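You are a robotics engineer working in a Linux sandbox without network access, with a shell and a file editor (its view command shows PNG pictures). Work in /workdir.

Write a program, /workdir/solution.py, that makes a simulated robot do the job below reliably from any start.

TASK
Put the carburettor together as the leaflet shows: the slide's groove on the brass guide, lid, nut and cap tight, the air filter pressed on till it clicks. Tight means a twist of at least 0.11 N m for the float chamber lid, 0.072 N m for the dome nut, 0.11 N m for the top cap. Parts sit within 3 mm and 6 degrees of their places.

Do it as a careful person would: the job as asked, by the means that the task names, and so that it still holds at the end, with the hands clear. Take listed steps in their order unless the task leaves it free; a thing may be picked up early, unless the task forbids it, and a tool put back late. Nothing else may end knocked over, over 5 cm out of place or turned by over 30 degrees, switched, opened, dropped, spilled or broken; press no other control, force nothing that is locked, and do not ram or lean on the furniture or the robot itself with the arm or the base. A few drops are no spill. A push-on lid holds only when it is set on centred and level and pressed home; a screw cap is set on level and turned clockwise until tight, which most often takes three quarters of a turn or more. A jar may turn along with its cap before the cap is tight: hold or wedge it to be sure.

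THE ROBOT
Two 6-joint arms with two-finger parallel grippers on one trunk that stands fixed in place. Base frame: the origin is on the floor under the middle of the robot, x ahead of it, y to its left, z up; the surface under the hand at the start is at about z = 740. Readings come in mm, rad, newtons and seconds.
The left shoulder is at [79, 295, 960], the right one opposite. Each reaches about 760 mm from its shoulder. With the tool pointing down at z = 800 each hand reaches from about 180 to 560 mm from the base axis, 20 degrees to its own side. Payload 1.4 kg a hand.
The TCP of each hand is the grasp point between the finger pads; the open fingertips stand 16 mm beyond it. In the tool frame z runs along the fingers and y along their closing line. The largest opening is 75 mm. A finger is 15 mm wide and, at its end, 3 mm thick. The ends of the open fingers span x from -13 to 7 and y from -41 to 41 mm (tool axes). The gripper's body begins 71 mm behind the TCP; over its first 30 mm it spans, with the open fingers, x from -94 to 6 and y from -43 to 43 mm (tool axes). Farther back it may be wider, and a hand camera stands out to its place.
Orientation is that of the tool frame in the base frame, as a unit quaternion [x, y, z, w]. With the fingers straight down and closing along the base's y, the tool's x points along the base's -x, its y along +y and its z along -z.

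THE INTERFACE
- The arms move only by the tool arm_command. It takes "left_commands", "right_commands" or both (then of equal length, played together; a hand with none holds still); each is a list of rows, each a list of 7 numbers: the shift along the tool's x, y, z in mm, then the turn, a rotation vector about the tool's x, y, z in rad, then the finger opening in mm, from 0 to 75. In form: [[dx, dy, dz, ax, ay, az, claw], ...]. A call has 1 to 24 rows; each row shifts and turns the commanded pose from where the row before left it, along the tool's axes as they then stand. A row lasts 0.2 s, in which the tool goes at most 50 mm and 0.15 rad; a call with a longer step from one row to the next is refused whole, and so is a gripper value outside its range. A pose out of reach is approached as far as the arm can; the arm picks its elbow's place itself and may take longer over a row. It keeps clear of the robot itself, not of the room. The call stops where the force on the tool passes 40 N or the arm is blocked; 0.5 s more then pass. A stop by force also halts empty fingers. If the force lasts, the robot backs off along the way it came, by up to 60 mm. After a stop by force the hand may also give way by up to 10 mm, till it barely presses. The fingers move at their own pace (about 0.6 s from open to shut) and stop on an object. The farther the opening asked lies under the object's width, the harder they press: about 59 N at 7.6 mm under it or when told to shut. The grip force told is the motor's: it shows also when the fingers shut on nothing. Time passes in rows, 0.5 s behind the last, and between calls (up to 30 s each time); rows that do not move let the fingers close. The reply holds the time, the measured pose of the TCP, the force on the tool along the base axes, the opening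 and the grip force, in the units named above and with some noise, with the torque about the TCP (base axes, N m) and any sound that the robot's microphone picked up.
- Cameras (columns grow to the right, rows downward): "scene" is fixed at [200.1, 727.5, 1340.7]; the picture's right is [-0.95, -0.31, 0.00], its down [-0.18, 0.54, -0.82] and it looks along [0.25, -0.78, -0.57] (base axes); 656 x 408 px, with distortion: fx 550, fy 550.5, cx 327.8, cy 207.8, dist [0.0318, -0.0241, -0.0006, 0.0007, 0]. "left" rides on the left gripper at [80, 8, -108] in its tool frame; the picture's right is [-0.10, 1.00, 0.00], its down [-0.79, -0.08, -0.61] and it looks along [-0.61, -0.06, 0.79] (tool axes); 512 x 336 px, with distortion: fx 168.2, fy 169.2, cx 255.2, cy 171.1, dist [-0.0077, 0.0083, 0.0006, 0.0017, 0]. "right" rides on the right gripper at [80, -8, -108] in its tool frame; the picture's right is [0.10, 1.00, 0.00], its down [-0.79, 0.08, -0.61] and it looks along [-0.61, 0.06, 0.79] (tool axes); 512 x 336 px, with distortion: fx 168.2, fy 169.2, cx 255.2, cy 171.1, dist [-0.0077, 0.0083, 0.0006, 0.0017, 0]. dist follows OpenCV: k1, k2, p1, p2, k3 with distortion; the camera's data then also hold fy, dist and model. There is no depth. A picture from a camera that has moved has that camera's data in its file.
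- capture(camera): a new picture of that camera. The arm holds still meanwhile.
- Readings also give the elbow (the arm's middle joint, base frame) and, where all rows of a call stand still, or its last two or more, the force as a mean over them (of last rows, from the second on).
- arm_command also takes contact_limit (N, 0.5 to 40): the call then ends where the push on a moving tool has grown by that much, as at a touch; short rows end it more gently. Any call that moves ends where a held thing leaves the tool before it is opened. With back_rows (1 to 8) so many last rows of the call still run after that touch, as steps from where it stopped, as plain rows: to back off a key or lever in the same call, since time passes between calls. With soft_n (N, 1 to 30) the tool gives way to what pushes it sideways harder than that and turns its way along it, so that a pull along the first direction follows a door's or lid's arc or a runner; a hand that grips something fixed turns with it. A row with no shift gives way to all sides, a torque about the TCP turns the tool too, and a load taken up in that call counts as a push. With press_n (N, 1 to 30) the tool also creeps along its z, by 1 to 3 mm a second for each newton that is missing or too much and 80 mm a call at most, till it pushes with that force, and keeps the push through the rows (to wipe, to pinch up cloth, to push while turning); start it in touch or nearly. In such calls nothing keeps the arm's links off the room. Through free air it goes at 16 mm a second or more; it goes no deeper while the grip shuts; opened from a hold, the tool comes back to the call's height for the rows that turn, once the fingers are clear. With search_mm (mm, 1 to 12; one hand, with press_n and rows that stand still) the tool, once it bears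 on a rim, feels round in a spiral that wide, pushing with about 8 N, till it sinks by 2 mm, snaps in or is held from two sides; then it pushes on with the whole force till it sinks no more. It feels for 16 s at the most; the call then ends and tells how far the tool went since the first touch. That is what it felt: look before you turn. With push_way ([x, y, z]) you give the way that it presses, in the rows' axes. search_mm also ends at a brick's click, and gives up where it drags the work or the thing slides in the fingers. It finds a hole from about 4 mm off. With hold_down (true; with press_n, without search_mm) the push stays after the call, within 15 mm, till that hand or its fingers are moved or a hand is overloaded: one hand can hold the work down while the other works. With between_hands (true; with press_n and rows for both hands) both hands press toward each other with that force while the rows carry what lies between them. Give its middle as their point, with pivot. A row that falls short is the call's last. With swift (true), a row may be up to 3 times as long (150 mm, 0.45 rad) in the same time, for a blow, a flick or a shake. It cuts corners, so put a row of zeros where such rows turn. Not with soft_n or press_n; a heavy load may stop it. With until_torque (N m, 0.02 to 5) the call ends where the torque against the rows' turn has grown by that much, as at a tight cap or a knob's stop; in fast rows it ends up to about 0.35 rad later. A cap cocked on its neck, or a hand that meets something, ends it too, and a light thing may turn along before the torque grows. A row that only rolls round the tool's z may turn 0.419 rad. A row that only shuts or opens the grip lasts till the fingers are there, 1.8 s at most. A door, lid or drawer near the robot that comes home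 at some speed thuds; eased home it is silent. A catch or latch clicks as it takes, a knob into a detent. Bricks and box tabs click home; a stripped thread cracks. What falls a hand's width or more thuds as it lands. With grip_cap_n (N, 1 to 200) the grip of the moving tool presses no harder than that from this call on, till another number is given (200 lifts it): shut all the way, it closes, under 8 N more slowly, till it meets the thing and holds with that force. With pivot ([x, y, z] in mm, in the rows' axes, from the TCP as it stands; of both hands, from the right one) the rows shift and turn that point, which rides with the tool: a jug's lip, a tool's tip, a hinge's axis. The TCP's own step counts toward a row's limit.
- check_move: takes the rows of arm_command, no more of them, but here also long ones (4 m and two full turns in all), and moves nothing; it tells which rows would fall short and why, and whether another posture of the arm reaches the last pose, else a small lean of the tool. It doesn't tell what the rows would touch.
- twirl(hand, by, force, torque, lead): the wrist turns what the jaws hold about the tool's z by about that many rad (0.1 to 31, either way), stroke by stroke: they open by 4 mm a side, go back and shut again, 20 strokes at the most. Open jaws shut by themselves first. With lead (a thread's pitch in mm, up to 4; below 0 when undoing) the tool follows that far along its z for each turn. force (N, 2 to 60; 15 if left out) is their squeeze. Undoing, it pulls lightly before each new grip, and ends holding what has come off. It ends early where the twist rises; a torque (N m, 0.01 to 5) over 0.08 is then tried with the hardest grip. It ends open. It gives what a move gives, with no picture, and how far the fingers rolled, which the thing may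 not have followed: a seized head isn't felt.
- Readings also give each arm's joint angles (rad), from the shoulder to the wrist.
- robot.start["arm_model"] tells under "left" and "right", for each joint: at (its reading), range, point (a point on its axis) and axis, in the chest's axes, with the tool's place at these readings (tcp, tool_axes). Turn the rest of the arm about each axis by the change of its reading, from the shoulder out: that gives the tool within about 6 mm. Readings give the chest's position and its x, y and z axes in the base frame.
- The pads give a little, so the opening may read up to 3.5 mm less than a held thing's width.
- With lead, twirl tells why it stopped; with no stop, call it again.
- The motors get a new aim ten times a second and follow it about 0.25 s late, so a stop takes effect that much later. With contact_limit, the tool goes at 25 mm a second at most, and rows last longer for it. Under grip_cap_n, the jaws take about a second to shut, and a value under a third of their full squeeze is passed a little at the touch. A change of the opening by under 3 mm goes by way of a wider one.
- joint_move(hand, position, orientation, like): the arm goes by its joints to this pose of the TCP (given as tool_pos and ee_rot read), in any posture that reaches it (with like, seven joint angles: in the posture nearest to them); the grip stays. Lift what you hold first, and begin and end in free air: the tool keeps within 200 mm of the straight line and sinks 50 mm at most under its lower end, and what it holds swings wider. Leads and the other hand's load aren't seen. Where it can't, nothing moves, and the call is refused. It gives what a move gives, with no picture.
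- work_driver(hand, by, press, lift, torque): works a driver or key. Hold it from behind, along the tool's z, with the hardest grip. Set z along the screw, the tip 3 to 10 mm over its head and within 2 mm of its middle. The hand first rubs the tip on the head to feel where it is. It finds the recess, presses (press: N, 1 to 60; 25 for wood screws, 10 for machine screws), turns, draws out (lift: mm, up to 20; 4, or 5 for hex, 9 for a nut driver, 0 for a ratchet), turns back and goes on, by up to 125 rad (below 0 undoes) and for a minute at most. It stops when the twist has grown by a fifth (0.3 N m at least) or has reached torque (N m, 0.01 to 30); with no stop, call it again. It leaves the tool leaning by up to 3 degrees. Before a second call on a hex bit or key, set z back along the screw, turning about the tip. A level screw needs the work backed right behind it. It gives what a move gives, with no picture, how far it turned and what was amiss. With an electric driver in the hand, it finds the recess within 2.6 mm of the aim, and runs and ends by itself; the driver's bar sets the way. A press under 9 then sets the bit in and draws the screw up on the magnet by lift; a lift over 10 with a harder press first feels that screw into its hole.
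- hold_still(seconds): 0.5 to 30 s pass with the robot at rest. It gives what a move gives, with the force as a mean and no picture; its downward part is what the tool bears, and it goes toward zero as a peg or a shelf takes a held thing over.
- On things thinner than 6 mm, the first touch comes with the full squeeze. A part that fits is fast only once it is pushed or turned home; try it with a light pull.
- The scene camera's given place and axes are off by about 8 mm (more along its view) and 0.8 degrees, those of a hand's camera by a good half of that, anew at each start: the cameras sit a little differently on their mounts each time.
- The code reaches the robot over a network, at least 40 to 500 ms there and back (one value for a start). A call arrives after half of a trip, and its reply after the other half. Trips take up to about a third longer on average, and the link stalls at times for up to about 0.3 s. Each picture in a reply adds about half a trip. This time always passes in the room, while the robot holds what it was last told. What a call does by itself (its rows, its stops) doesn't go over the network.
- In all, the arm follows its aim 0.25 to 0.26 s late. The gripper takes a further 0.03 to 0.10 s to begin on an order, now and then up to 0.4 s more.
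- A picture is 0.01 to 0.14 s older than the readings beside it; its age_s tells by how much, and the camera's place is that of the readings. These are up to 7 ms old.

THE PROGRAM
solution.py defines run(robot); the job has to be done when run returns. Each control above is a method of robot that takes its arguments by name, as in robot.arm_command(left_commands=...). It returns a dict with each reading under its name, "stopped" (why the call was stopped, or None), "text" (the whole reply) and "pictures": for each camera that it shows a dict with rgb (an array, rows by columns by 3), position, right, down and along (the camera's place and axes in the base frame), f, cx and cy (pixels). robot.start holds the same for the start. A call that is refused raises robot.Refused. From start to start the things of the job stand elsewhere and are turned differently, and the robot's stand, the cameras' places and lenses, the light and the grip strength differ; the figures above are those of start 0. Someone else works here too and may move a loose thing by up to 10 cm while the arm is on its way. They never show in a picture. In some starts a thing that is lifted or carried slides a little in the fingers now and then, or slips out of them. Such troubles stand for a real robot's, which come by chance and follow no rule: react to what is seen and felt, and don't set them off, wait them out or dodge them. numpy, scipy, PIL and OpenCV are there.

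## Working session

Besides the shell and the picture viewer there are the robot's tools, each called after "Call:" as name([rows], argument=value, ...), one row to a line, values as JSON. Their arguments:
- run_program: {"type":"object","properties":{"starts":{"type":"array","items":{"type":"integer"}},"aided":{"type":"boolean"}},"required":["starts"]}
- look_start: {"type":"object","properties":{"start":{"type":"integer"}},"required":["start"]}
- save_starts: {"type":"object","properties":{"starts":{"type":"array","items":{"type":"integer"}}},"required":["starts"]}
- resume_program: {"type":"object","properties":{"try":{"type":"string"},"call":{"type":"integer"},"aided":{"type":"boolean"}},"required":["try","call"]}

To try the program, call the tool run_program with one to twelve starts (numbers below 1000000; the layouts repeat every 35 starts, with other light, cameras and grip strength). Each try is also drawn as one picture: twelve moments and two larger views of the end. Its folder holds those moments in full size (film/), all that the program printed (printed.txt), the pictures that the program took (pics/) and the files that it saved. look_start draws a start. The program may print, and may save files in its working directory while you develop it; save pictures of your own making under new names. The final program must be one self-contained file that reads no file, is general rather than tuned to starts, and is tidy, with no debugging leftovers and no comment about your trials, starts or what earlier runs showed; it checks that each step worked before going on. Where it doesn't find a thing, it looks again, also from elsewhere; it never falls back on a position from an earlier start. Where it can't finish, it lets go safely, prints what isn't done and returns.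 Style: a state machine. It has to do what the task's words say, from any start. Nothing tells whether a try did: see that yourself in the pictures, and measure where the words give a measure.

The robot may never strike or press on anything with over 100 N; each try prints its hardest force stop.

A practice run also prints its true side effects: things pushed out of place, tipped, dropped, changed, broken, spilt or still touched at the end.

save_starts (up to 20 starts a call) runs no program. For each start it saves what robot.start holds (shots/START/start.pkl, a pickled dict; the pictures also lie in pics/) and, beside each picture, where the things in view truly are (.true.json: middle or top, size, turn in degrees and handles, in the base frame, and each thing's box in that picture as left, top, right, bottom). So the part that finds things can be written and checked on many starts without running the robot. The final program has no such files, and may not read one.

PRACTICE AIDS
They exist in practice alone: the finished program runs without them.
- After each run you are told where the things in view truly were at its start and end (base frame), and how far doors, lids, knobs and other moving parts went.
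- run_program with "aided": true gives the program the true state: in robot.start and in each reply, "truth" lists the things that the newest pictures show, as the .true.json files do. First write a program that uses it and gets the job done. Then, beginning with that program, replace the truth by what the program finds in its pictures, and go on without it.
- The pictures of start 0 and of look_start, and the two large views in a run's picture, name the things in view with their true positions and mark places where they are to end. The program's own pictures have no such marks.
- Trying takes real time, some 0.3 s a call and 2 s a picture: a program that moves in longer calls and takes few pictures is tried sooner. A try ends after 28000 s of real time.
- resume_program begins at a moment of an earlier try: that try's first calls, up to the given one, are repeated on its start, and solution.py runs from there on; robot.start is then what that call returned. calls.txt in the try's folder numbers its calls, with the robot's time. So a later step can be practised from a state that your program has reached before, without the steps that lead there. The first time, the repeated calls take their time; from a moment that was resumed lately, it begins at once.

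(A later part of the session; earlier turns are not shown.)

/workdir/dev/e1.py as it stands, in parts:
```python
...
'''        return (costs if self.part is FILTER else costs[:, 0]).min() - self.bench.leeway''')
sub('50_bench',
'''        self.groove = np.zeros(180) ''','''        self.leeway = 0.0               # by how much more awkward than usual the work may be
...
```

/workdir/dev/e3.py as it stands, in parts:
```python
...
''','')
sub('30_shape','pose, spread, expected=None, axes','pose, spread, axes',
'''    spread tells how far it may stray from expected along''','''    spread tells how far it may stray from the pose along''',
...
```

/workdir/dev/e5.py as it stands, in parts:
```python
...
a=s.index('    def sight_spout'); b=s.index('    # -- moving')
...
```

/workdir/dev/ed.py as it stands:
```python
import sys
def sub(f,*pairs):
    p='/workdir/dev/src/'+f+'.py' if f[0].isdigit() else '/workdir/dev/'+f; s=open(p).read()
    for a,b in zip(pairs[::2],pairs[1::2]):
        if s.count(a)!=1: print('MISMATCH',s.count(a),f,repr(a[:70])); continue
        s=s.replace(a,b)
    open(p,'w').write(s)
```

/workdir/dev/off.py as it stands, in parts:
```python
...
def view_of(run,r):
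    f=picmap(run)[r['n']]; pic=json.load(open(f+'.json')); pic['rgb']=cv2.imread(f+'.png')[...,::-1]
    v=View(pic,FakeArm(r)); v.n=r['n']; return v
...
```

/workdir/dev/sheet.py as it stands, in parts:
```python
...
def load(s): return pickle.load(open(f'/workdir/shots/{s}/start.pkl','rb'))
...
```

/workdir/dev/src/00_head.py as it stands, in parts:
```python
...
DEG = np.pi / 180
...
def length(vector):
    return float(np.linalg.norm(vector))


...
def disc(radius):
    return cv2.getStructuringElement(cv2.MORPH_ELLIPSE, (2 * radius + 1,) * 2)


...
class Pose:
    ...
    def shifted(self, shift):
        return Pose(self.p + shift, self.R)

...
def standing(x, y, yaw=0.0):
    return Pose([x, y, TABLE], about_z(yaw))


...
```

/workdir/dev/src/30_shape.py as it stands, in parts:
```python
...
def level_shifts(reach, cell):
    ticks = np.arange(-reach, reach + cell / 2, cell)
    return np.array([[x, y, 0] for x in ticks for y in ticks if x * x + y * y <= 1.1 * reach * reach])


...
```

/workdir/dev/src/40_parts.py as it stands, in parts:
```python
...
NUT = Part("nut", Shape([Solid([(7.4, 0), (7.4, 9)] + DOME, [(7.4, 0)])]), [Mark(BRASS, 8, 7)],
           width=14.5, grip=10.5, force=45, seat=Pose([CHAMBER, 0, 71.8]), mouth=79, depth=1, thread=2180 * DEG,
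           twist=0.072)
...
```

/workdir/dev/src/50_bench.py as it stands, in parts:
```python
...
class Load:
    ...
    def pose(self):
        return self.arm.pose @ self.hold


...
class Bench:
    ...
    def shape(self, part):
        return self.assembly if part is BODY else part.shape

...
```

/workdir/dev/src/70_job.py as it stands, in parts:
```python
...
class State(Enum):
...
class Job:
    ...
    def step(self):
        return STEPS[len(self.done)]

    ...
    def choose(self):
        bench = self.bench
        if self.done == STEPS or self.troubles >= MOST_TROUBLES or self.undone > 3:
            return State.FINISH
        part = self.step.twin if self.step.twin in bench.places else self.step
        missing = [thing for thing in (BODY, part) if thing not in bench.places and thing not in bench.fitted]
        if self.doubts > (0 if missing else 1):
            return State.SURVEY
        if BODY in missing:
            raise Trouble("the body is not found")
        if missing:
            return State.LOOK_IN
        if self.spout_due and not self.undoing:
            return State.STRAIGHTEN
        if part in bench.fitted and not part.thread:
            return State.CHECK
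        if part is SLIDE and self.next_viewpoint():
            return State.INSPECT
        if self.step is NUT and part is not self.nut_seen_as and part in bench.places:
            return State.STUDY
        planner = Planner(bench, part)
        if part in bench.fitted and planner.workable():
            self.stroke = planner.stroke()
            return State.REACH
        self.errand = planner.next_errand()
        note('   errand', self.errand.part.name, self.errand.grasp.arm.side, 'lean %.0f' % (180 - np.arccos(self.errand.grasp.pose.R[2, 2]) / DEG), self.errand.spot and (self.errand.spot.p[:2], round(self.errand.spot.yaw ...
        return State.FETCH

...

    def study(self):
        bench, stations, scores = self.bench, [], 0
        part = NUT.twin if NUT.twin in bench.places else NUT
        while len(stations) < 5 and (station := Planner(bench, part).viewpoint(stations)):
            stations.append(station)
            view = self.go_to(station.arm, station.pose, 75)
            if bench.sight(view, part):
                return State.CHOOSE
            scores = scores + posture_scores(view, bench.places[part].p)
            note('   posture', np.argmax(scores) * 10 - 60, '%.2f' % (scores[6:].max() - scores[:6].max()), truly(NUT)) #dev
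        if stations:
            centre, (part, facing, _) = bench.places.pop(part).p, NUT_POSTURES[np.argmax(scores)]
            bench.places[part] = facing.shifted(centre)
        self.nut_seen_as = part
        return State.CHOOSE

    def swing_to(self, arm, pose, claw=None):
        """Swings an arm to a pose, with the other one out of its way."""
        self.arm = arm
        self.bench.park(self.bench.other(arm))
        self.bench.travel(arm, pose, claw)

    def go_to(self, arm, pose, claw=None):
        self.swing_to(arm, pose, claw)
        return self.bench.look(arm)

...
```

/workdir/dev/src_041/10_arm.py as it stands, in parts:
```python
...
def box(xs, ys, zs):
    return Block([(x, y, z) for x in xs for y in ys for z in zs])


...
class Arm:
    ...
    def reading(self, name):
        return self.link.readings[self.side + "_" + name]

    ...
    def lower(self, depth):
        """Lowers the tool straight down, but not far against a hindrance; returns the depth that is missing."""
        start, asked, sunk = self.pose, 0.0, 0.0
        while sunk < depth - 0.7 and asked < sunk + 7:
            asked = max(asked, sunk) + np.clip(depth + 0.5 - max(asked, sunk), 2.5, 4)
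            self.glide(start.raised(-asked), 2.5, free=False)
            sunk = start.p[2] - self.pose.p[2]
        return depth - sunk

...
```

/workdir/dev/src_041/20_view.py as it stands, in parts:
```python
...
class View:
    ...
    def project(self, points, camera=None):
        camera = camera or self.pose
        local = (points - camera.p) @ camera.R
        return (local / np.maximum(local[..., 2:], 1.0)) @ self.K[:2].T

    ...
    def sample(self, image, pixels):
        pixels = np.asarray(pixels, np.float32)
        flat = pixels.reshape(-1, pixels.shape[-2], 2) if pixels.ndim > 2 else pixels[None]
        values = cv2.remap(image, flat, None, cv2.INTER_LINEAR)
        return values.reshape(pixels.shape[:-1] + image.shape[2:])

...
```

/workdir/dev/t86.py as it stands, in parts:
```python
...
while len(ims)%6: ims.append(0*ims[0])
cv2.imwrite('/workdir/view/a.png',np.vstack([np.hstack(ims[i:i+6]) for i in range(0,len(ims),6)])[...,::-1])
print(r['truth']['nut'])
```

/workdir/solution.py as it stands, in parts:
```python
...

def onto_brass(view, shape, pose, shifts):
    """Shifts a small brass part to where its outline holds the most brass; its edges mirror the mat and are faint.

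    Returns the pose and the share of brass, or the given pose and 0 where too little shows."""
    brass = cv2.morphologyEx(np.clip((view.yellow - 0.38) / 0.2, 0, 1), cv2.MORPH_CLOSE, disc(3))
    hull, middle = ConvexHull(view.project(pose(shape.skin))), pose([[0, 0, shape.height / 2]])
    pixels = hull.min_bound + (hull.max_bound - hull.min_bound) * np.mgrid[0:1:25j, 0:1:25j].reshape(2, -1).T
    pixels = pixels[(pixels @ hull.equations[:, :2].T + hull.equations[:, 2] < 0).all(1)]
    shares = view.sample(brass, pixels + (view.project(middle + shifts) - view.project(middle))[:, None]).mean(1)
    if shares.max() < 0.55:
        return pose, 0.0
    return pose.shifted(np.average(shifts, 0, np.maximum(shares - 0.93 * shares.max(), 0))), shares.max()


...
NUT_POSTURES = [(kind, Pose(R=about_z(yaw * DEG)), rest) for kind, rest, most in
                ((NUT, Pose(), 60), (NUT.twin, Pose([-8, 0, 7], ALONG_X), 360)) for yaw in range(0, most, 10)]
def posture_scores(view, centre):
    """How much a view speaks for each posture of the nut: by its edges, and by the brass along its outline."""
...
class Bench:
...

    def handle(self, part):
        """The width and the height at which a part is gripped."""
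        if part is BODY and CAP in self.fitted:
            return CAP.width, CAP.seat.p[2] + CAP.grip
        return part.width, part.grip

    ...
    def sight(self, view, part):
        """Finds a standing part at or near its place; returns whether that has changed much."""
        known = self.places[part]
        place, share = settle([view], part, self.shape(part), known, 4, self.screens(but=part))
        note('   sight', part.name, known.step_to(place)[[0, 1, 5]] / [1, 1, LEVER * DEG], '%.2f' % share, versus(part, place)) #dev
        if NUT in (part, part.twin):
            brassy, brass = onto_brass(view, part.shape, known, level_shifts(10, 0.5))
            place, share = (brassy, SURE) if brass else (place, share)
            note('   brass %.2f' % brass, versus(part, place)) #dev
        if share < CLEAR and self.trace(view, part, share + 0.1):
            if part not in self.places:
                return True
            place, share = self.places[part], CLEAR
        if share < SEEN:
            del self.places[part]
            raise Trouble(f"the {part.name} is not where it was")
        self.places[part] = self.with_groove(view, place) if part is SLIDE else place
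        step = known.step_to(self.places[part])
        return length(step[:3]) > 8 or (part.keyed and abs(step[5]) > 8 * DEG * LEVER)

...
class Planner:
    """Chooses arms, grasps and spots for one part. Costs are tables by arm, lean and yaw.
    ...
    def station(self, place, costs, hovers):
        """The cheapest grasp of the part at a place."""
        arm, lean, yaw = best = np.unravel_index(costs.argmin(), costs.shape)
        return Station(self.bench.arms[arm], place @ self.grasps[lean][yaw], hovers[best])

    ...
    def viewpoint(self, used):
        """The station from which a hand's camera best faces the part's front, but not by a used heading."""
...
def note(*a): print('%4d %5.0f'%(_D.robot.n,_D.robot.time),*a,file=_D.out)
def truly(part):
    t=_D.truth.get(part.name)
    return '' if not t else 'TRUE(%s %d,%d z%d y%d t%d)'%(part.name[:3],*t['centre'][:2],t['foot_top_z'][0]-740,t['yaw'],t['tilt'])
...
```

```bash
cd /workdir/dev; cat > t89.py <<'E'
from t73 import *
L=pickle.load(open('lying2.pkl','rb'))
def tyaw(run,yaw): return (yaw+(-90 if '119' in run else 90))*DEG
def ob(view, shape, pose, shifts,lo,w):
    brass = cv2.morphologyEx(np.clip((view.yellow - lo) / w, 0, 1), cv2.MORPH_CLOSE, disc(3))
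    hull, middle = ConvexHull(view.project(pose(shape.skin))), pose([[0, 0, shape.height / 2]])
    pixels = hull.min_bound + (hull.max_bound - hull.min_bound) * np.mgrid[0:1:25j, 0:1:25j].reshape(2, -1).T
    pixels = pixels[(pixels @ hull.equations[:, :2].T + hull.equations[:, 2] < 0).all(1)]
    shares = view.sample(brass, pixels + (view.project(middle + shifts) - view.project(middle))[:, None]).mean(1)
    return pose.shifted(np.average(shifts, 0, np.maximum(shares - 0.93 * shares.max(), 1e-12))), shares.max()
for lo,w in ((.38,.2),(.33,.15),(.3,.15)):
    o=[];bg=[]
    for run,r,X,yaw in L:
        v=view_of(run,r); P=standing(*X[:2],tyaw(run,yaw)); Q,b=ob(v,NUT.twin.shape,P,level_shifts(10,.5),lo,w); o.append([length(Q.p[:2]-X[:2]),b])
        bg.append(ob(v,NUT.twin.shape,P.shifted(np.array([25,10,0])),level_shifts(10,.5),lo,w)[1])
    o=np.array(o); print(lo,'err',np.percentile(o[:,0],[50,90,100]),'brass',np.percentile(o[:,1],[0,10,25,50]),'bg',np.percentile(bg,[50,75,90]))
E
python t89.py
```

```text
0.38 err [ 1.26  2.59 10.25] brass [0.   0.48 0.67 0.73] bg [0.05 0.17 0.54]
0.33 err [ 1.15  3.06 10.25] brass [0.   0.69 0.81 0.85] bg [0.09 0.27 0.57]
0.3 err [ 1.09  3.22 10.25] brass [0.   0.75 0.86 0.89] bg [0.1  0.34 0.57]
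```

```bash
cd /workdir/dev; python - <<'E'
from ed import sub
sub('30_shape','def onto_brass(view, shape, pose, shifts):','def onto_brass(view, shape, pose, shifts, least=0.55):')
sub('30_shape','if shares.max() < 0.55:','if shares.max() < least:')
sub('50_bench','onto_brass(view, part.shape, known, level_shifts(10, 0.5))','onto_brass(view, part.shape, known, level_shifts(10, 0.5), 0.35 if part.righted else 0.55)')
sub('50_bench','''    def handle(self, part):''','''    def found_as(self, part):
        """The part, or its twin if it has toppled."""
        return part.twin if part.twin in self.places else part

    def handle(self, part):''')
sub('70_job','part = self.step.twin if self.step.twin in bench.places else self.step','part = bench.found_as(self.step)')
s=open('src/70_job.py').read(); a=s.index('    def study(self):'); b=s.index('    def swing_to(')
s=s[:a]+'''    def study(self):
        bench, stations, scores = self.bench, [], 0
        while len(stations) < 5 and (station := Planner(bench, bench.found_as(NUT)).viewpoint(stations)):
            stations.append(station)
            view = self.go_to(station.arm, station.pose, 75)
            bench.sight(view, bench.found_as(NUT))
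            scores = scores + posture_scores(view, bench.places[bench.found_as(NUT)].p)
            note('   posture', np.argmax(scores) * 10 - 60, '%.2f' % (scores[6:].max() - scores[:6].max()), truly(NUT)) #dev
        if stations:
            kind, facing, _ = NUT_POSTURES[np.argmax(scores)]
            bench.places[kind] = facing.shifted(bench.places.pop(bench.found_as(NUT)).p)
        self.nut_seen_as = bench.found_as(NUT)
        return State.CHOOSE

'''+s[b:]
open('src/70_job.py','w').write(s)
sub('10_arm','while sunk < depth - 0.7 and asked < sunk + 7:','while sunk < depth - 0.7 and asked < sunk + 7 and self.reading("ft_force")[2] < 26:')
E
python final.py; grep -n "def reading" -A4 src/10_arm.py; /workdir/mk.sh ''; tail -2 /workdir/solution.py
```

```text
never read: []
undefined: set()
2728 lines
236:    def reading(self, name):
237-        return self.link.readings[self.side + "_" + name]
238-
239-    @property
240-    def motors(self):
RESUME = ''
MODES = {}
```

```bash
cd /workdir/dev; python final.py; cp /workdir/solution.py final_045.py; rm -rf src_045; cp -r src src_045; grep -n "RESUME\|note(\|truth\|#dev\|open(" /workdir/solution.py | head; python -c "
import importlib.util as u; s=u.spec_from_file_location('s','/workdir/solution.py'); m=u.module_from_spec(s); s.loader.exec_module(m); print('ok',m.run)"; rm -rf /workdir/__pycache__
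```

```text
never read: []
undefined: set()
2728 lines
Traceback (most recent call last):
  File "<string>", line 2, in <module>
    import importlib.util as u; s=u.spec_from_file_location('s','/workdir/solution.py'); m=u.module_from_spec(s); s.loader.exec_module(m); print('ok',m.run)
                                                                                                                  ~~~~~~~~~~~~~~~~~~~~^^^
  File "<frozen importlib._bootstrap_external>", line 1023, in exec_module
  File "<frozen importlib._bootstrap>", line 488, in _call_with_frames_removed
  File "/workdir/solution.py", line 1090, in <module>
    @dataclass(eq=False)
     ~~~~~~~~~^^^^^^^^^^
    return _process_class(cls, init, repr, eq, order, unsafe_hash,
                          frozen, match_args, kw_only, slots,
                          weakref_slot)
    and _is_type(type, cls, dataclasses, dataclasses.KW_ONLY,
        ~~~~~~~~^^^^^^^^^^^^^^^^^^^^^^^^^^^^^^^^^^^^^^^^^^^^^
                 _is_kw_only))):
                 ^^^^^^^^^^^^
    ns = sys.modules.get(cls.__module__).__dict__
         ^^^^^^^^^^^^^^^^^^^^^^^^^^^^^^^^^^^^^^^^
AttributeError: 'NoneType' object has no attribute '__dict__'. Did you mean: '__dir__'?
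```

```bash
cd /workdir/dev; python - <<'E'
from ed import sub
sub('40_parts','    twin: "Part" = None          #','    twin: object = None          #')
E
python final.py; cp /workdir/solution.py final_045.py; rm -rf src_045; cp -r src src_045; python -c "
import importlib.util as u; s=u.spec_from_file_location('s','/workdir/solution.py'); m=u.module_from_spec(s); s.loader.exec_module(m); print('ok',m.run)"; rm -rf /workdir/__pycache__
```

```text
never read: []
undefined: set()
2728 lines
ok <function run at 0x7f4e084adc60>
```

Call:
run_program(starts=[317,319,322,327,329,331,334,336,339,343,345,348])

```text
start 317: the program ran to its end; ended at 2350 s after 1185 calls; force stops 0; side effects: none; picture: runs/045_start317/film.png
truly, at the start (base frame, mm): carburettor body middle [424.0, 9.0, 778.0], turned -107.0 degrees; brass float middle [525.0, -129.0, 758.0], turned 70.0 degrees; fuel union middle [343.0, -94.0, 745.0], turned -90.0 degrees; throttle slide middle [482.0, 163.0, 757.0], turned -42.0 degrees; slide spring middle [244.0, -70.0, 755.0], turned -62.0 degrees; float chamber lid middle [415.0, -116.0, 757.0], turned -98.0 degrees; dome nut middle [274.0, 7.0, 748.0], turned -75.0 degrees; top cap middle [265.0, 94.0, 754.0], turned 6.0 degrees; air filter middle [329.0, 71.0, 754.0], turned 9.0 degrees; sprocket middle [475.0, 290.0, 761.0], turned -70.0 degrees; carburettor leaflet middle [707.0, -7.0, 873.0], turned -89.0 degrees; wheel hub middle [475.0, 455.0, 768.0], turned -90.0 degrees
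truly, at the end (base frame, mm): carburettor body middle [434.0, 47.0, 778.0], turned 69.0 degrees; fuel union middle [433.0, 28.0, 807.0], turned -128.0 degrees; throttle slide middle [482.0, 163.0, 757.0], turned -42.0 degrees; slide spring middle [244.0, -70.0, 755.0], turned -62.0 degrees; float chamber lid middle [428.0, 22.0, 803.0], turned 130.0 degrees; dome nut middle [428.0, 22.0, 820.0], turned 36.0 degrees; top cap middle [265.0, 94.0, 754.0], turned 6.0 degrees; air filter middle [329.0, 71.0, 754.0], turned 9.0 degrees; sprocket middle [475.0, 290.0, 761.0], turned -70.0 degrees; wheel hub middle [475.0, 455.0, 768.0], turned -90.0 degrees
FETCH: the lid is not where it was
STRAIGHTEN: the union's spout is not clearly in sight
STRAIGHTEN: the union's spout is not clearly in sight
CHOOSE: the nut makes no headway
Not done: the nut is not fitted; the slide is not fitted; the spring is not fitted; the cap is not fitted; the filter is not fitted

start 319: the program ran to its end; ended at 1649 s after 927 calls; force stops 0; side effects: none; picture: runs/045_start319/film.png
truly, at the start (base frame, mm): carburettor body middle [352.0, -102.0, 778.0], turned -17.0 degrees; brass float middle [536.0, 24.0, 758.0], turned -72.0 degrees; fuel union middle [346.0, 138.0, 745.0], turned 96.0 degrees; throttle slide middle [476.0, 74.0, 757.0], turned -42.0 degrees; slide spring middle [490.0, 181.0, 755.0], turned -46.0 degrees; float chamber lid middle [431.0, 5.0, 757.0], turned 91.0 degrees; dome nut middle [302.0, 75.0, 748.0], turned 165.0 degrees; top cap middle [246.0, 82.0, 754.0], turned 16.0 degrees; air filter middle [564.0, 171.0, 754.0], turned -178.0 degrees; sprocket middle [525.0, 390.0, 761.0], turned -70.0 degrees; wheel hub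 middle [525.0, 555.0, 768.0], turned -90.0 degrees; carburettor leaflet middle [736.0, 106.0, 873.0], turned -89.0 degrees
truly, at the end (base frame, mm): carburettor body middle [380.0, 46.0, 778.0], turned 135.0 degrees; fuel union middle [407.0, 26.0, 807.0], turned 137.0 degrees; float chamber lid middle [401.0, 31.0, 802.0], turned 123.0 degrees; dome nut middle [401.0, 31.0, 820.0], turned 93.0 degrees; top cap middle [369.0, 63.0, 825.0], turned 31.0 degrees; air filter middle [397.0, 92.0, 774.0], turned -45.0 degrees; sprocket middle [525.0, 390.0, 761.0], turned -70.0 degrees; wheel hub middle [525.0, 555.0, 768.0], turned -90.0 degrees
the spring has slid in the fingers
The carburettor is put together.

start 322: the program ran to its end; ended at 1964 s after 916 calls; force stops 0; side effects: none; picture: runs/045_start322/film.png
truly, at the start (base frame, mm): carburettor body middle [458.0, 105.0, 778.0], turned 148.0 degrees; brass float middle [551.0, 261.0, 758.0], turned -127.0 degrees; fuel union middle [417.0, 15.0, 745.0], turned -10.0 degrees; throttle slide middle [541.0, 153.0, 757.0], turned -7.0 degrees; slide spring middle [562.0, 85.0, 755.0], turned -179.0 degrees; float chamber lid middle [365.0, 83.0, 757.0], turned -97.0 degrees; dome nut middle [594.0, 93.0, 748.0], turned 14.0 degrees; top cap middle [416.0, -36.0, 754.0], turned -123.0 degrees; air filter middle [612.0, 7.0, 754.0], turned -127.0 degrees; sprocket middle [575.0, 440.0, 761.0], turned -70.0 degrees
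truly, at the end (base frame, mm): carburettor body middle [394.0, 88.0, 778.0], turned 28.0 degrees; fuel union middle [367.0, 69.0, 807.0], turned 28.0 degrees; float chamber lid middle [373.0, 72.0, 802.0], turned 124.0 degrees; dome nut middle [373.0, 72.0, 820.0], turned -111.0 degrees; top cap middle [414.0, 94.0, 825.0], turned 12.0 degrees; air filter middle [433.0, 59.0, 774.0], turned -152.0 degrees; sprocket middle [575.0, 440.0, 761.0], turned -70.0 degrees
SCREW: the arm stopped: stopped in row 7 (left hand): the arm was blocked; the commanded pose is now the measured one
the nut has slid in the fingers
The carburettor is put together.

start 327: the program ran to its end; ended at 1490 s after 862 calls; force stops 0; side effects: none; picture: runs/045_start327/film.png
truly, at the start (base frame, mm): carburettor body middle [452.0, 124.0, 778.0], turned -78.0 degrees; brass float middle [529.0, 190.0, 758.0], turned 30.0 degrees; fuel union middle [342.0, 256.0, 745.0], turned -174.0 degrees; throttle slide middle [250.0, -60.0, 757.0], turned 37.0 degrees; slide spring middle [276.0, 48.0, 755.0], turned -4.0 degrees; float chamber lid middle [467.0, 24.0, 757.0], turned 148.0 degrees; dome nut middle [264.0, 3.0, 748.0], turned -128.0 degrees; top cap middle [425.0, -61.0, 754.0], turned -3.0 degrees; air filter middle [317.0, 155.0, 754.0], turned -102.0 degrees; sprocket middle [525.0, 390.0, 761.0], turned -70.0 degrees; wheel hub middle [525.0, 555.0, 768.0], turned -90.0 degrees
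truly, at the end (base frame, mm): carburettor body middle [432.0, 129.0, 778.0], turned 175.0 degrees; fuel union middle [465.0, 130.0, 807.0], turned 177.0 degrees; float chamber lid middle [458.0, 131.0, 802.0], turned 112.0 degrees; dome nut middle [458.0, 131.0, 820.0], turned -106.0 degrees; top cap middle [412.0, 135.0, 825.0], turned -99.0 degrees; air filter middle [416.0, 175.0, 774.0], turned -5.0 degrees; sprocket middle [525.0, 390.0, 761.0], turned -70.0 degrees; wheel hub middle [525.0, 555.0, 768.0], turned -90.0 degrees
The carburettor is put together.

start 329: the program ran to its end; ended at 1803 s after 939 calls; force stops 0; side effects: none; picture: runs/045_start329/film.png
truly, at the start (base frame, mm): carburettor body middle [489.0, 126.0, 778.0], turned -101.0 degrees; brass float middle [469.0, -120.0, 758.0], turned -79.0 degrees; fuel union middle [564.0, 47.0, 745.0], turned -113.0 degrees; throttle slide middle [560.0, -40.0, 757.0], turned 162.0 degrees; slide spring middle [422.0, 0.0, 755.0], turned 71.0 degrees; float chamber lid middle [478.0, 0.0, 757.0], turned -13.0 degrees; dome nut middle [517.0, -57.0, 748.0], turned -4.0 degrees; top cap middle [566.0, 141.0, 754.0], turned 137.0 degrees; air filter middle [603.0, -134.0, 754.0], turned -55.0 degrees; sprocket middle [575.0, 340.0, 761.0], turned -70.0 degrees
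truly, at the end (base frame, mm): carburettor body middle [373.0, 44.0, 778.0], turned 38.0 degrees; fuel union middle [350.0, 21.0, 807.0], turned 40.0 degrees; float chamber lid middle [356.0, 25.0, 802.0], turned -4.0 degrees; dome nut middle [356.0, 25.0, 820.0], turned -117.0 degrees; top cap middle [392.0, 53.0, 825.0], turned 39.0 degrees; air filter middle [417.0, 22.0, 774.0], turned -142.0 degrees; sprocket middle [575.0, 340.0, 761.0], turned -70.0 degrees; wheel hub middle [575.0, 505.0, 768.0], turned -90.0 degrees
SCREW: the arm stopped: stopped in row 9 (left hand): the arm was blocked; the commanded pose is now the measured one
The carburettor is put together.

start 331: the program ran to its end; ended at 2060 s after 1091 calls; force stops 0; side effects: none; picture: runs/045_start331/film.png
truly, at the start (base frame, mm): carburettor body middle [413.0, -7.0, 778.0], turned 14.0 degrees; brass float middle [570.0, 21.0, 758.0], turned 91.0 degrees; fuel union middle [342.0, -159.0, 745.0], turned 46.0 degrees; throttle slide middle [649.0, 49.0, 757.0], turned 23.0 degrees; slide spring middle [619.0, -101.0, 755.0], turned 38.0 degrees; float chamber lid middle [515.0, 160.0, 757.0], turned -38.0 degrees; dome nut middle [468.0, -98.0, 748.0], turned 8.0 degrees; top cap middle [584.0, 79.0, 754.0], turned 80.0 degrees; air filter middle [360.0, 183.0, 754.0], turned -11.0 degrees; wheel hub middle [625.0, 505.0, 768.0], turned -90.0 degrees; sprocket middle [625.0, 340.0, 761.0], turned -70.0 degrees
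truly, at the end (base frame, mm): carburettor body middle [425.0, 23.0, 778.0], turned 150.0 degrees; fuel union middle [456.0, 10.0, 807.0], turned 150.0 degrees; float chamber lid middle [450.0, 14.0, 802.0], turned -100.0 degrees; dome nut middle [450.0, 14.0, 820.0], turned 4.0 degrees; top cap middle [410.0, 37.0, 825.0], turned 170.0 degrees; air filter middle [430.0, 72.0, 774.0], turned 150.0 degrees; sprocket middle [625.0, 340.0, 761.0], turned -70.0 degrees
The carburettor is put together.

start 334: the program ran to its end; ended at 2040 s after 957 calls; force stops 0; side effects: none; picture: runs/045_start334/film.png
truly, at the start (base frame, mm): carburettor body middle [434.0, -96.0, 778.0], turned 165.0 degrees; brass float middle [188.0, -20.0, 758.0], turned -63.0 degrees; fuel union middle [292.0, -35.0, 745.0], turned -164.0 degrees; throttle slide middle [428.0, 62.0, 757.0], turned -162.0 degrees; slide spring middle [250.0, -133.0, 755.0], turned -13.0 degrees; float chamber lid middle [443.0, -209.0, 757.0], turned 38.0 degrees; dome nut middle [191.0, -127.0, 748.0], turned -135.0 degrees; top cap middle [314.0, 29.0, 754.0], turned -121.0 degrees; air filter middle [330.0, -118.0, 754.0], turned -84.0 degrees; sprocket middle [475.0, 290.0, 761.0], turned -70.0 degrees; carburettor leaflet middle [645.0, -43.0, 873.0], turned -90.0 degrees
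truly, at the end (base frame, mm): carburettor body middle [377.0, -6.0, 778.0], turned 31.0 degrees; fuel union middle [351.0, -26.0, 807.0], turned 33.0 degrees; float chamber lid middle [357.0, -23.0, 802.0], turned -137.0 degrees; dome nut middle [357.0, -23.0, 820.0], turned -155.0 degrees; top cap middle [396.0, 1.0, 825.0], turned -137.0 degrees; air filter middle [417.0, -33.0, 774.0], turned -149.0 degrees; sprocket middle [475.0, 290.0, 761.0], turned -70.0 degrees; wheel hub middle [475.0, 455.0, 768.0], turned -90.0 degrees
The carburettor is put together.

start 336: the program ran to its end; ended at 971 s after 393 calls; force stops 0; side effects: none; picture: runs/045_start336/film.png
truly, at the start (base frame, mm): carburettor body middle [307.0, -89.0, 778.0], turned -61.0 degrees; brass float middle [194.0, 3.0, 758.0], turned 101.0 degrees; fuel union middle [472.0, -68.0, 745.0], turned 113.0 degrees; throttle slide middle [468.0, 60.0, 757.0], turned 74.0 degrees; slide spring middle [255.0, -205.0, 755.0], turned -46.0 degrees; float chamber lid middle [442.0, -132.0, 757.0], turned 20.0 degrees; dome nut middle [204.0, -149.0, 748.0], turned 64.0 degrees; top cap middle [277.0, -260.0, 754.0], turned -20.0 degrees; air filter middle [393.0, -251.0, 754.0], turned -69.0 degrees; sprocket middle [475.0, 240.0, 761.0], turned -70.0 degrees; carburettor leaflet middle [642.0, -66.0, 873.0], turned -89.0 degrees
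truly, at the end (base frame, mm): carburettor body middle [307.0, -89.0, 778.0], turned -61.0 degrees; brass float middle [290.0, -69.0, 770.0], turned 134.0 degrees; fuel union middle [472.0, -68.0, 745.0], turned 113.0 degrees; throttle slide middle [468.0, 60.0, 757.0], turned 74.0 degrees; slide spring middle [255.0, -205.0, 755.0], turned -46.0 degrees; float chamber lid middle [536.0, -202.0, 753.0], turned 58.0 degrees; dome nut middle [204.0, -149.0, 748.0], turned 64.0 degrees; top cap middle [277.0, -260.0, 754.0], turned -20.0 degrees; air filter middle [393.0, -251.0, 754.0], turned -69.0 degrees; sprocket middle [475.0, 240.0, 761.0], turned -70.0 degrees; wheel hub middle [475.0, 405.0, 768.0], turned -90.0 degrees
FETCH: the arm stopped: row 9 (row 9: the arm would meet the robot's body; short by 4.0 mm and 0.035 rad)
FETCH: the arm stopped: row 4 (row 4: the arm would meet the robot's body; short by 5.0 mm and 0.0 rad)
CARRY: the arm stopped: stopped in row 20 (right hand): the held thing left the tool; the commanded pose is now the measured one
the lid has slipped out
CHOOSE: no arm can bring the toppled lid and the body together
CHOOSE: no arm can bring the toppled lid and the body together
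CHOOSE: no arm can bring the toppled lid and the body together
CHOOSE: no arm can bring the toppled lid and the body together
CHOOSE: no arm can bring the toppled lid and the body together
CHOOSE: no arm can bring the toppled lid and the body together
CHOOSE: no arm can bring the toppled lid and the body together
CHOOSE: no arm can bring the toppled lid and the body together
CHOOSE: no arm can bring the toppled lid and the body together
Not done: the lid is not fitted; the union is not fitted; the nut is not fitted; the slide is not fitted; the spring is not fitted; the cap is not fitted; the filter is not fitted

start 339: the program ran to its end; ended at 2101 s after 1022 calls; force stops 0; side effects: none; picture: runs/045_start339/film.png
truly, at the start (base frame, mm): carburettor body middle [284.0, -118.0, 778.0], turned -53.0 degrees; brass float middle [540.0, -159.0, 758.0], turned 13.0 degrees; fuel union middle [351.0, 100.0, 745.0], turned -173.0 degrees; throttle slide middle [497.0, -114.0, 757.0], turned -17.0 degrees; slide spring middle [357.0, -262.0, 755.0], turned -121.0 degrees; float chamber lid middle [297.0, 21.0, 757.0], turned 174.0 degrees; dome nut middle [242.0, -268.0, 748.0], turned -131.0 degrees; top cap middle [449.0, -68.0, 754.0], turned 97.0 degrees; air filter middle [414.0, -195.0, 754.0], turned -141.0 degrees; sprocket middle [475.0, 240.0, 761.0], turned -70.0 degrees; carburettor leaflet middle [693.0, -53.0, 873.0], turned -89.0 degrees
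truly, at the end (base frame, mm): carburettor body middle [355.0, -34.0, 778.0], turned 31.0 degrees; fuel union middle [329.0, -54.0, 807.0], turned 33.0 degrees; float chamber lid middle [335.0, -50.0, 802.0], turned 8.0 degrees; dome nut middle [335.0, -50.0, 820.0], turned 30.0 degrees; top cap middle [374.0, -27.0, 825.0], turned 61.0 degrees; air filter middle [395.0, -61.0, 774.0], turned -149.0 degrees; sprocket middle [475.0, 240.0, 761.0], turned -70.0 degrees; wheel hub middle [475.0, 405.0, 768.0], turned -90.0 degrees
the spring has slid in the fingers
the spring has slid in the fingers
the spring has slid in the fingers
The carburettor is put together.

start 343: the program ran to its end; ended at 1749 s after 828 calls; force stops 0; side effects: none; picture: runs/045_start343/film.png
truly, at the start (base frame, mm): carburettor body middle [500.0, 40.0, 778.0], turned 153.0 degrees; brass float middle [375.0, -31.0, 758.0], turned -41.0 degrees; fuel union middle [280.0, 85.0, 745.0], turned 155.0 degrees; throttle slide middle [340.0, 60.0, 757.0], turned 115.0 degrees; slide spring middle [319.0, -72.0, 755.0], turned 94.0 degrees; float chamber lid middle [363.0, 131.0, 757.0], turned -32.0 degrees; dome nut middle [225.0, -34.0, 748.0], turned -172.0 degrees; top cap middle [522.0, -163.0, 754.0], turned -99.0 degrees; air filter middle [404.0, -140.0, 754.0], turned 56.0 degrees; sprocket middle [475.0, 290.0, 761.0], turned -70.0 degrees; wheel hub middle [475.0, 455.0, 768.0], turned -90.0 degrees; carburettor leaflet middle [698.0, 1.0, 873.0], turned -97.0 degrees
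truly, at the end (base frame, mm): carburettor body middle [361.0, -44.0, 778.0], turned 46.0 degrees; fuel union middle [342.0, -70.0, 807.0], turned 48.0 degrees; float chamber lid middle [346.0, -65.0, 802.0], turned 59.0 degrees; dome nut middle [346.0, -65.0, 820.0], turned 145.0 degrees; top cap middle [378.0, -32.0, 825.0], turned -157.0 degrees; air filter middle [407.0, -60.0, 774.0], turned 46.0 degrees; sprocket middle [475.0, 290.0, 761.0], turned -70.0 degrees; wheel hub middle [475.0, 455.0, 768.0], turned -90.0 degrees
The carburettor is put together.

start 345: the program ran to its end; ended at 1998 s after 1100 calls; force stops 0; side effects: none; picture: runs/045_start345/film.png
truly, at the start (base frame, mm): carburettor body middle [498.0, -68.0, 778.0], turned -165.0 degrees; brass float middle [279.0, 106.0, 758.0], turned -94.0 degrees; fuel union middle [471.0, 86.0, 745.0], turned 127.0 degrees; throttle slide middle [403.0, -83.0, 757.0], turned 6.0 degrees; slide spring middle [282.0, -190.0, 755.0], turned -63.0 degrees; float chamber lid middle [205.0, 164.0, 757.0], turned 45.0 degrees; dome nut middle [460.0, -190.0, 748.0], turned 159.0 degrees; top cap middle [372.0, -155.0, 754.0], turned -90.0 degrees; air filter middle [290.0, -66.0, 754.0], turned -1.0 degrees; sprocket middle [475.0, 290.0, 761.0], turned -70.0 degrees; carburettor leaflet middle [694.0, 7.0, 873.0], turned -94.0 degrees
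truly, at the end (base frame, mm): carburettor body middle [401.0, 39.0, 778.0], turned 151.0 degrees; fuel union middle [432.0, 27.0, 807.0], turned 151.0 degrees; float chamber lid middle [425.0, 30.0, 802.0], turned 89.0 degrees; dome nut middle [425.0, 30.0, 820.0], turned -143.0 degrees; top cap middle [385.0, 52.0, 825.0], turned 0.0 degrees; air filter middle [405.0, 88.0, 774.0], turned 151.0 degrees; sprocket middle [475.0, 290.0, 761.0], turned -70.0 degrees; wheel hub middle [475.0, 455.0, 768.0], turned -90.0 degrees
AIM: the union does not go in
The carburettor is put together.

start 348: the program ran to its end; ended at 2874 s after 1552 calls; force stops 0; side effects: none; picture: runs/045_start348/film.png
truly, at the start (base frame, mm): carburettor body middle [422.0, -5.0, 778.0], turned 117.0 degrees; brass float middle [276.0, -193.0, 758.0], turned -92.0 degrees; fuel union middle [361.0, 150.0, 745.0], turned -112.0 degrees; throttle slide middle [472.0, 129.0, 757.0], turned 31.0 degrees; slide spring middle [448.0, -84.0, 755.0], turned -4.0 degrees; float chamber lid middle [420.0, 89.0, 757.0], turned -98.0 degrees; dome nut middle [344.0, -66.0, 748.0], turned 27.0 degrees; top cap middle [465.0, -145.0, 754.0], turned 29.0 degrees; air filter middle [393.0, -131.0, 754.0], turned -102.0 degrees; sprocket middle [525.0, 290.0, 761.0], turned -70.0 degrees; wheel hub middle [525.0, 455.0, 768.0], turned -90.0 degrees
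truly, at the end (base frame, mm): carburettor body middle [368.0, -7.0, 778.0], turned 31.0 degrees; fuel union middle [341.0, -28.0, 807.0], turned 30.0 degrees; float chamber lid middle [348.0, -24.0, 802.0], turned 81.0 degrees; dome nut middle [348.0, -24.0, 820.0], turned 35.0 degrees; top cap middle [387.0, 0.0, 825.0], turned 120.0 degrees; air filter middle [408.0, -35.0, 774.0], turned -149.0 degrees; sprocket middle [525.0, 290.0, 761.0], turned -70.0 degrees; wheel hub middle [525.0, 455.0, 768.0], turned -90.0 degrees
REACH: a pose is out of reach
REACH: a pose is out of reach
REACH: a pose is out of reach
REACH: a pose is out of reach
REACH: a pose is out of reach
REACH: a pose is out of reach
REACH: a pose is out of reach
REACH: a pose is out of reach
REACH: a pose is out of reach
REACH: a pose is out of reach
The carburettor is put together.
```

View /workdir/runs/045_start317/film.png

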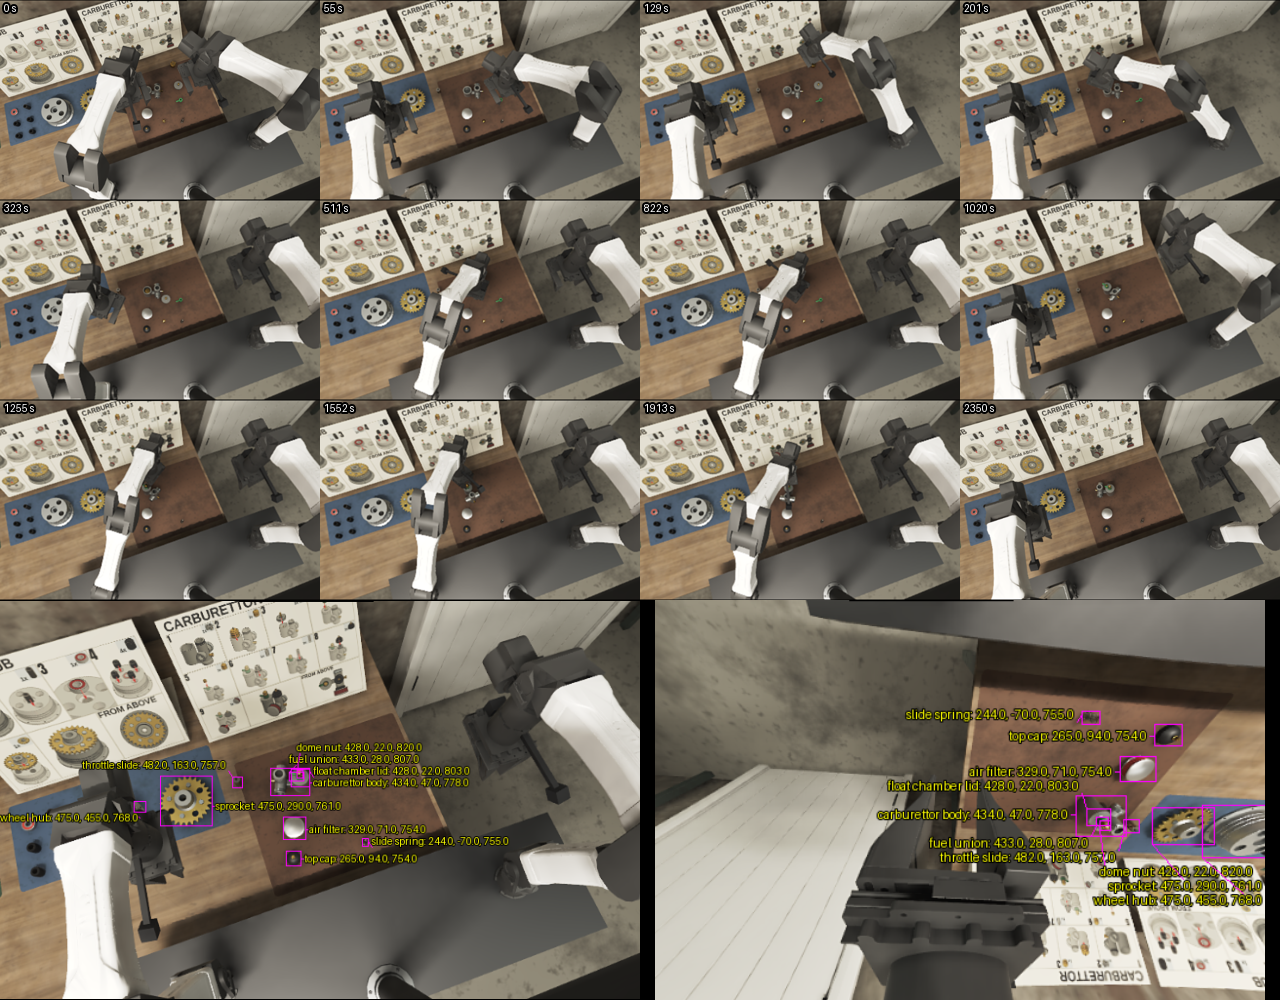

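```bash
cd /workdir/runs/045_start317; ls; ls pics | wc -l; head -3 calls.txt | cut -c1-300; cat printed.txt; grep -c . calls.txt; cd /workdir/dev; sed -n 1,118p src/60_plan.py
```

```text
calls.txt
film
film.png
pics
printed.txt
solution.py
464
1 4.9 s arm_command
2 8.4 s arm_command
3 8.7 s capture
FETCH: the lid is not where it was
STRAIGHTEN: the union's spout is not clearly in sight
STRAIGHTEN: the union's spout is not clearly in sight
CHOOSE: the nut makes no headway
Not done: the nut is not fitted; the slide is not fitted; the spring is not fitted; the cap is not fitted; the filter is not fitted
1185
# ---------------------------------------------------------------- planning

PAD = np.array([0, 0, 10.0])                 # where the pads bear, in the tool frame
YAWS = np.arange(24) * 15 * DEG
LEANS = np.array([0, 20, -20, 35, 50]) * DEG     # leaning reaches farther; the filter is held at the last
LEAN_COSTS = np.array([0, 0.4, 0.7, 0.9, 1.6])
SPOUT_COSTS = np.tile([0, 0.5] + [np.inf] * 9 + [0.5], 2)     # by yaw: the fingers keep off the union's spout
LYING_COSTS = np.tile([0] + [np.inf] * 11, 2)                 # and they take a toppled part across its axis
SPARE = 24.0                                 # how much wider than a part the fingers come down
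STROKE_SPARE = 14.0                          # how much wider they go back between two strokes
OWN_SIDE = 215.0                             # how far a hand may cross the middle: the other arm is parked there
PUSH_GAP = 20.0                              # between the filter's seat and the place from which it is aimed

# The body's footprint as discs (x, y, radius), and the hand that holds it by the engine end of its tube.
FOOTPRINT = np.array([(0, 0, 25), (CHAMBER, 0, 22), (0, 22, 18), (0, -22, 18)])
BRACE = Pose([0, 23.7, 28], tool_axes(-90 * DEG, 40 * DEG)) @ Pose(-PAD)
BRACE_OPENING, BRACE_RUN = 42.0, 55.0


def grasps(height, lean):
    """Poses of the tool for each of YAWS, in the frame of a part that is gripped at a height."""
    R = tool_axes(YAWS, lean)
    return Pose(UP * max(height, 2 + 6 * np.cos(lean) + 7 * abs(np.sin(lean))) - R @ PAD, R)


PUSH_GRASP = grasps(FILTER.grip, LEANS[-1])[0]


@dataclass
class Station:
    """A pose of a tool, and the height over it from which the arm may swing away."""
    arm: Arm
    pose: Pose
    hover: float


@dataclass
class Stroke:
    """Where a hand starts to turn a part, in the frame of that part's seat, and how far it can go."""
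    arm: Arm
    grasp: Pose
    span: float
    hover: float


@dataclass
class Errand:
    """A part, where it is gripped, and the place on the mat that it goes to (None: onto the body)."""
    part: Part
    grasp: Station
    spot: Pose = None


class Planner:
    """Chooses arms, grasps and spots for one part. Costs are tables by arm, lean and yaw.

    without: a thing that is thought away; reserved: points over which the mat is to stay free."""

    def __init__(self, bench, part, without=None, reserved=np.zeros((0, 3))):
        self.bench, self.part, self.reserved = bench, part, reserved
        self.relief, self.bare = bench.relief(part, without), Relief(bench.ground, [])
        self.width, self.grip = bench.handle(part)
        self.grasps = [grasps(self.grip, lean) for lean in LEANS]
        self.yaw_costs = SPOUT_COSTS if part is UNION else LYING_COSTS if part.righted else 0

    def space(self, *but):
        """How far each cell of the mat lies from its edge and from the things on it."""
        free = (self.bench.relief(*but).widened[Relief.TIGHT] < TABLE + 1) & self.bench.mat
        free[Plan.cells(self.reserved)] = False
        return Plan.inside(free)

    def rate(self, arm, tools, opening, carried=None, least_hover=None):
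        """The cost of each pose of the tool and the hover that it needs; carried is the load's skin there."""
        costs, hovers = arm.effort(tools), np.zeros(len(tools.p))
        live = np.flatnonzero(np.isfinite(costs))
        points = tools[live](hand_skin(opening))
        tight, fair, wide = (self.relief.gap(points, margin) < 0 for margin in Relief.MARGINS)
        astray = (points[..., 1] * np.sign(arm.base[1])).min(1) < -OWN_SIDE
        off_stand = arm.stand_gap(arm.postures(tools[live]), opening) - self.bench.stand_margin
        costs[live] += np.where(tight | astray | (off_stand < 0), np.inf,
                                0.8 * fair + 0.3 * wide + 0.1 * np.maximum(20 - off_stand, 0))
        for pose in self.bench.shunned:
            near = np.linalg.norm((tools.p - pose.p)[:, :2], axis=1) < 30
            costs += 1.5 * (near & ((tools.R * pose.R).sum((1, 2)) > 1 + 2 * np.cos(25 * DEG)))
        if least_hover is not None:
            hovers[live] = np.maximum(self.relief.hover(points), max(least_hover, self.relief.hover(carried)))
            costs = costs + arm.effort(tools.raised(hovers)) / 2
        return costs, hovers

    def standings(self, arm, place, holds):
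        """Rates holding the part at a place on the bench; nothing should hide it there from the hand's camera."""
        tools, foot = place @ holds, place.p + self.grip / 3 * UP
        costs, hovers = self.rate(arm, tools, min(self.width + SPARE, 75), place(self.bench.shape(self.part).skin), 45)
        sight_lines = foot + np.linspace(0.15, 0.8, 20)[:, None] * (tools([arm.mount.p]) - foot)
        under_stand = ((sight_lines[..., 0] < STAND_FRONT + 25) & (sight_lines[..., 2] < STAND_TOP + 3)).any(1)
        return costs + 6 * (self.relief.gap(sight_lines, Relief.TIGHT) < 0) + 5 * under_stand, hovers

    def spans(self, arm, body, holds):
        """The cost of starting a clockwise stroke at each yaw, and the stroke's greatest length."""
        tools = body @ self.part.seat @ holds
        costs = self.rate(arm, tools, self.width + STROKE_SPARE)[0]
        for yaw in np.flatnonzero(np.isfinite(costs)):      # pressing takes the aim far down, toward the stand
            q = arm.postures(tools[yaw])
            if arm.stand_gap((q + arm.strain(q, -UP * self.part.press))[None], self.width)[0] < 15:
                costs[yaw] = np.inf
        stretch = np.cumsum([np.roll(costs, back) for back in range(9)], 0)
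        steps = np.maximum(np.isfinite(stretch).sum(0) - 1, 0)
        mean = stretch[steps, np.arange(len(costs))] / (steps + 1)
        return np.where(steps >= 3, mean + 0.15 * (8 - steps), np.inf), steps * YAWS[1]

    def fittings(self, arm, body, holds):
        """Rates holding the part as deep in the body as the hand takes it."""
        part = self.part
        foot = body @ part.at_height(part.mouth - part.depth)
        costs, hovers = self.rate(arm, foot @ holds, self.width + STROKE_SPARE, foot(part.shape.skin), part.depth + 25)
        return costs + (self.spans(arm, body, holds)[0] if part.thread else 0), hovers

    def table(self, rating, *arguments):
```

```bash
cd /workdir/runs/045_start317; ls pics | grep png | tr '\n' ' ' | cut -c1-400; echo; cat pics/$(ls pics | grep json | tail -1) | tr -d ' \n' | cut -c1-600; echo; cat > /workdir/dev/t90.py <<'E'
import sys,glob,cv2,numpy as np,os
run=sys.argv[1]; a,b,st=map(int,sys.argv[2:5]); box=list(map(int,sys.argv[5:9])) if len(sys.argv)>5 else [186,100,326,220]; k=float(sys.argv[9]) if len(sys.argv)>9 else 1.3
fs=sorted(glob.glob('/workdir/runs/%s/pics/*.png'%run),key=lambda f:int(os.path.basename(f).split('_')[0]))
caps=[l.split() for l in open('/workdir/runs/%s/calls.txt'%run) if 'capture' in l]
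ims=[]
for f in fs:
    n=int(os.path.basename(f).split('_')[0])
    if a<=n<=b: 
        im=cv2.imread(f)[box[1]:box[3],box[0]:box[2]]; im=cv2.resize(im,None,fx=k,fy=k,interpolation=cv2.INTER_CUBIC); cv2.putText(im,os.path.basename(f)[:-4][:7],(2,12),0,.45,(0,255,255)); ims.append(im)
ims=ims[::st]; w=1500//ims[0].shape[1]
while len(ims)%w: ims.append(0*ims[0])
cv2.imwrite('/workdir/view/a.png',np.vstack([np.hstack(ims[i:i+w]) for i in range(0,len(ims),w)])); print(len(ims))
E
grep capture calls.txt | awk '{printf "%s:%d ",$1,$2}' | cut -c1-2600
```

```text
000_left.png 000_right.png 000_scene.png 004_left.png 007_left.png 010_left.png 013_left.png 017_left.png 021_left.png 028_right.png 031_right.png 034_right.png 037_right.png 041_right.png 045_right.png 052_right.png 054_right.png 060_right.png 064_right.png 066_right.png 069_right.png 078_right.png 083_right.png 087_right.png 092_right.png 098_right.png 1000_right.png 1003_right.png 1006_right.pn

{"position":[259.6,-138.5,951.2],"right":[-0.9142,0.4051,0.0018],"down":[0.2648,0.5941,0.7595],"along":[0.3067,0.6948,-0.6505],"f":168.2,"cx":255.2,"cy":171.1,"fy":169.2,"dist":[-0.0077,0.0083,0.0006,0.0017,0],"model":"radial","age_s":0.032}

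3:8 5:14 7:20 9:25 12:32 15:40 20:57 22:62 24:68 26:74 29:81 32:88 37:124 39:127 44:134 47:138 49:143 51:145 59:156 63:162 67:168 71:173 76:180 84:192 88:198 92:203 96:208 100:213 102:218 104:221 109:228 112:232 114:237 123:251 128:270 136:284 138:290 140:296 142:302 145:310 148:317 152:333 154:338 156:344 158:350 161:358 164:365 170:397 172:400 179:410 182:415 185:425 187:428 194:437 199:446 203:451 211:463 219:474 227:486 236:500 245:513 254:527 262:538 269:549 276:559 287:575 296:588 305:601 315:616 324:629 335:646 342:656 349:666 357:678 364:689 371:699 382:716 391:729 399:741 407:753 417:767 427:782 435:794 443:805 454:822 461:832 469:844 476:854 483:864 491:876 500:889 509:903 511:906 517:929 519:932 526:942 529:947 532:958 534:960 542:971 547:978 554:988 559:995 568:1009 572:1014 577:1032 579:1035 587:1046 590:1050 593:1060 595:1063 600:1069 609:1085 613:1093 628:1122 641:1147 654:1173 664:1194 677:1219 686:1238 693:1255 700:1271 707:1287 716:1307 726:1328 733:1345 740:1361 747:1377 754:1394 762:1411 769:1424 772:1429 774:1434 777:1441 786:1454 788:1456 790:1461 792:1464 794:1467 805:1484 816:1503 818:1506 820:1508 822:1512 824:1518 827:1528 829:1534 831:1537 840:1551 844:1561 846:1567 849:1576 852:1584 854:1589 857:1597 870:1617 876:1639 878:1645 881:1652 887:1662 889:1667 892:1675 901:1698 903:1704 906:1711 908:1716 911:1726 914:1733 919:1748 921:1754 924:1761 926:1767 929:1777 932:1784 937:1810 939:1816 942:1823 945:1831 957:1850 962:1871 964:1877 967:1886 969:1891 973:1901 981:1913 984:1923 986:1926 993:1938 997:1948 999:1954 1002:1962 1005:1971 1008:1976 1023:1999 1027:2013 1030:2018 1039:2032 1042:2039 1044:2045 1047:2055 1049:2060 1053:2070 1062:2084 1064:2086 1066:2092 1069:2099 1072:2110 1075:2121 1079:2133 1089:2148 1092:2156 1094:2159 1107:2180 1111:2192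 1113:2197 1116:2205 1119:2215 1121:2220 1124:2227 1135:2244 1138:2252 1140:2258 1143:2267 1145:2272 1149:2282 1160:2300 1163:2308 1165:2311 1178:2332 
```

```bash
cd /workdir/dev; python t90.py 045_start317 436 900 1 186 70 326 190 1.07
```

```text
80
```

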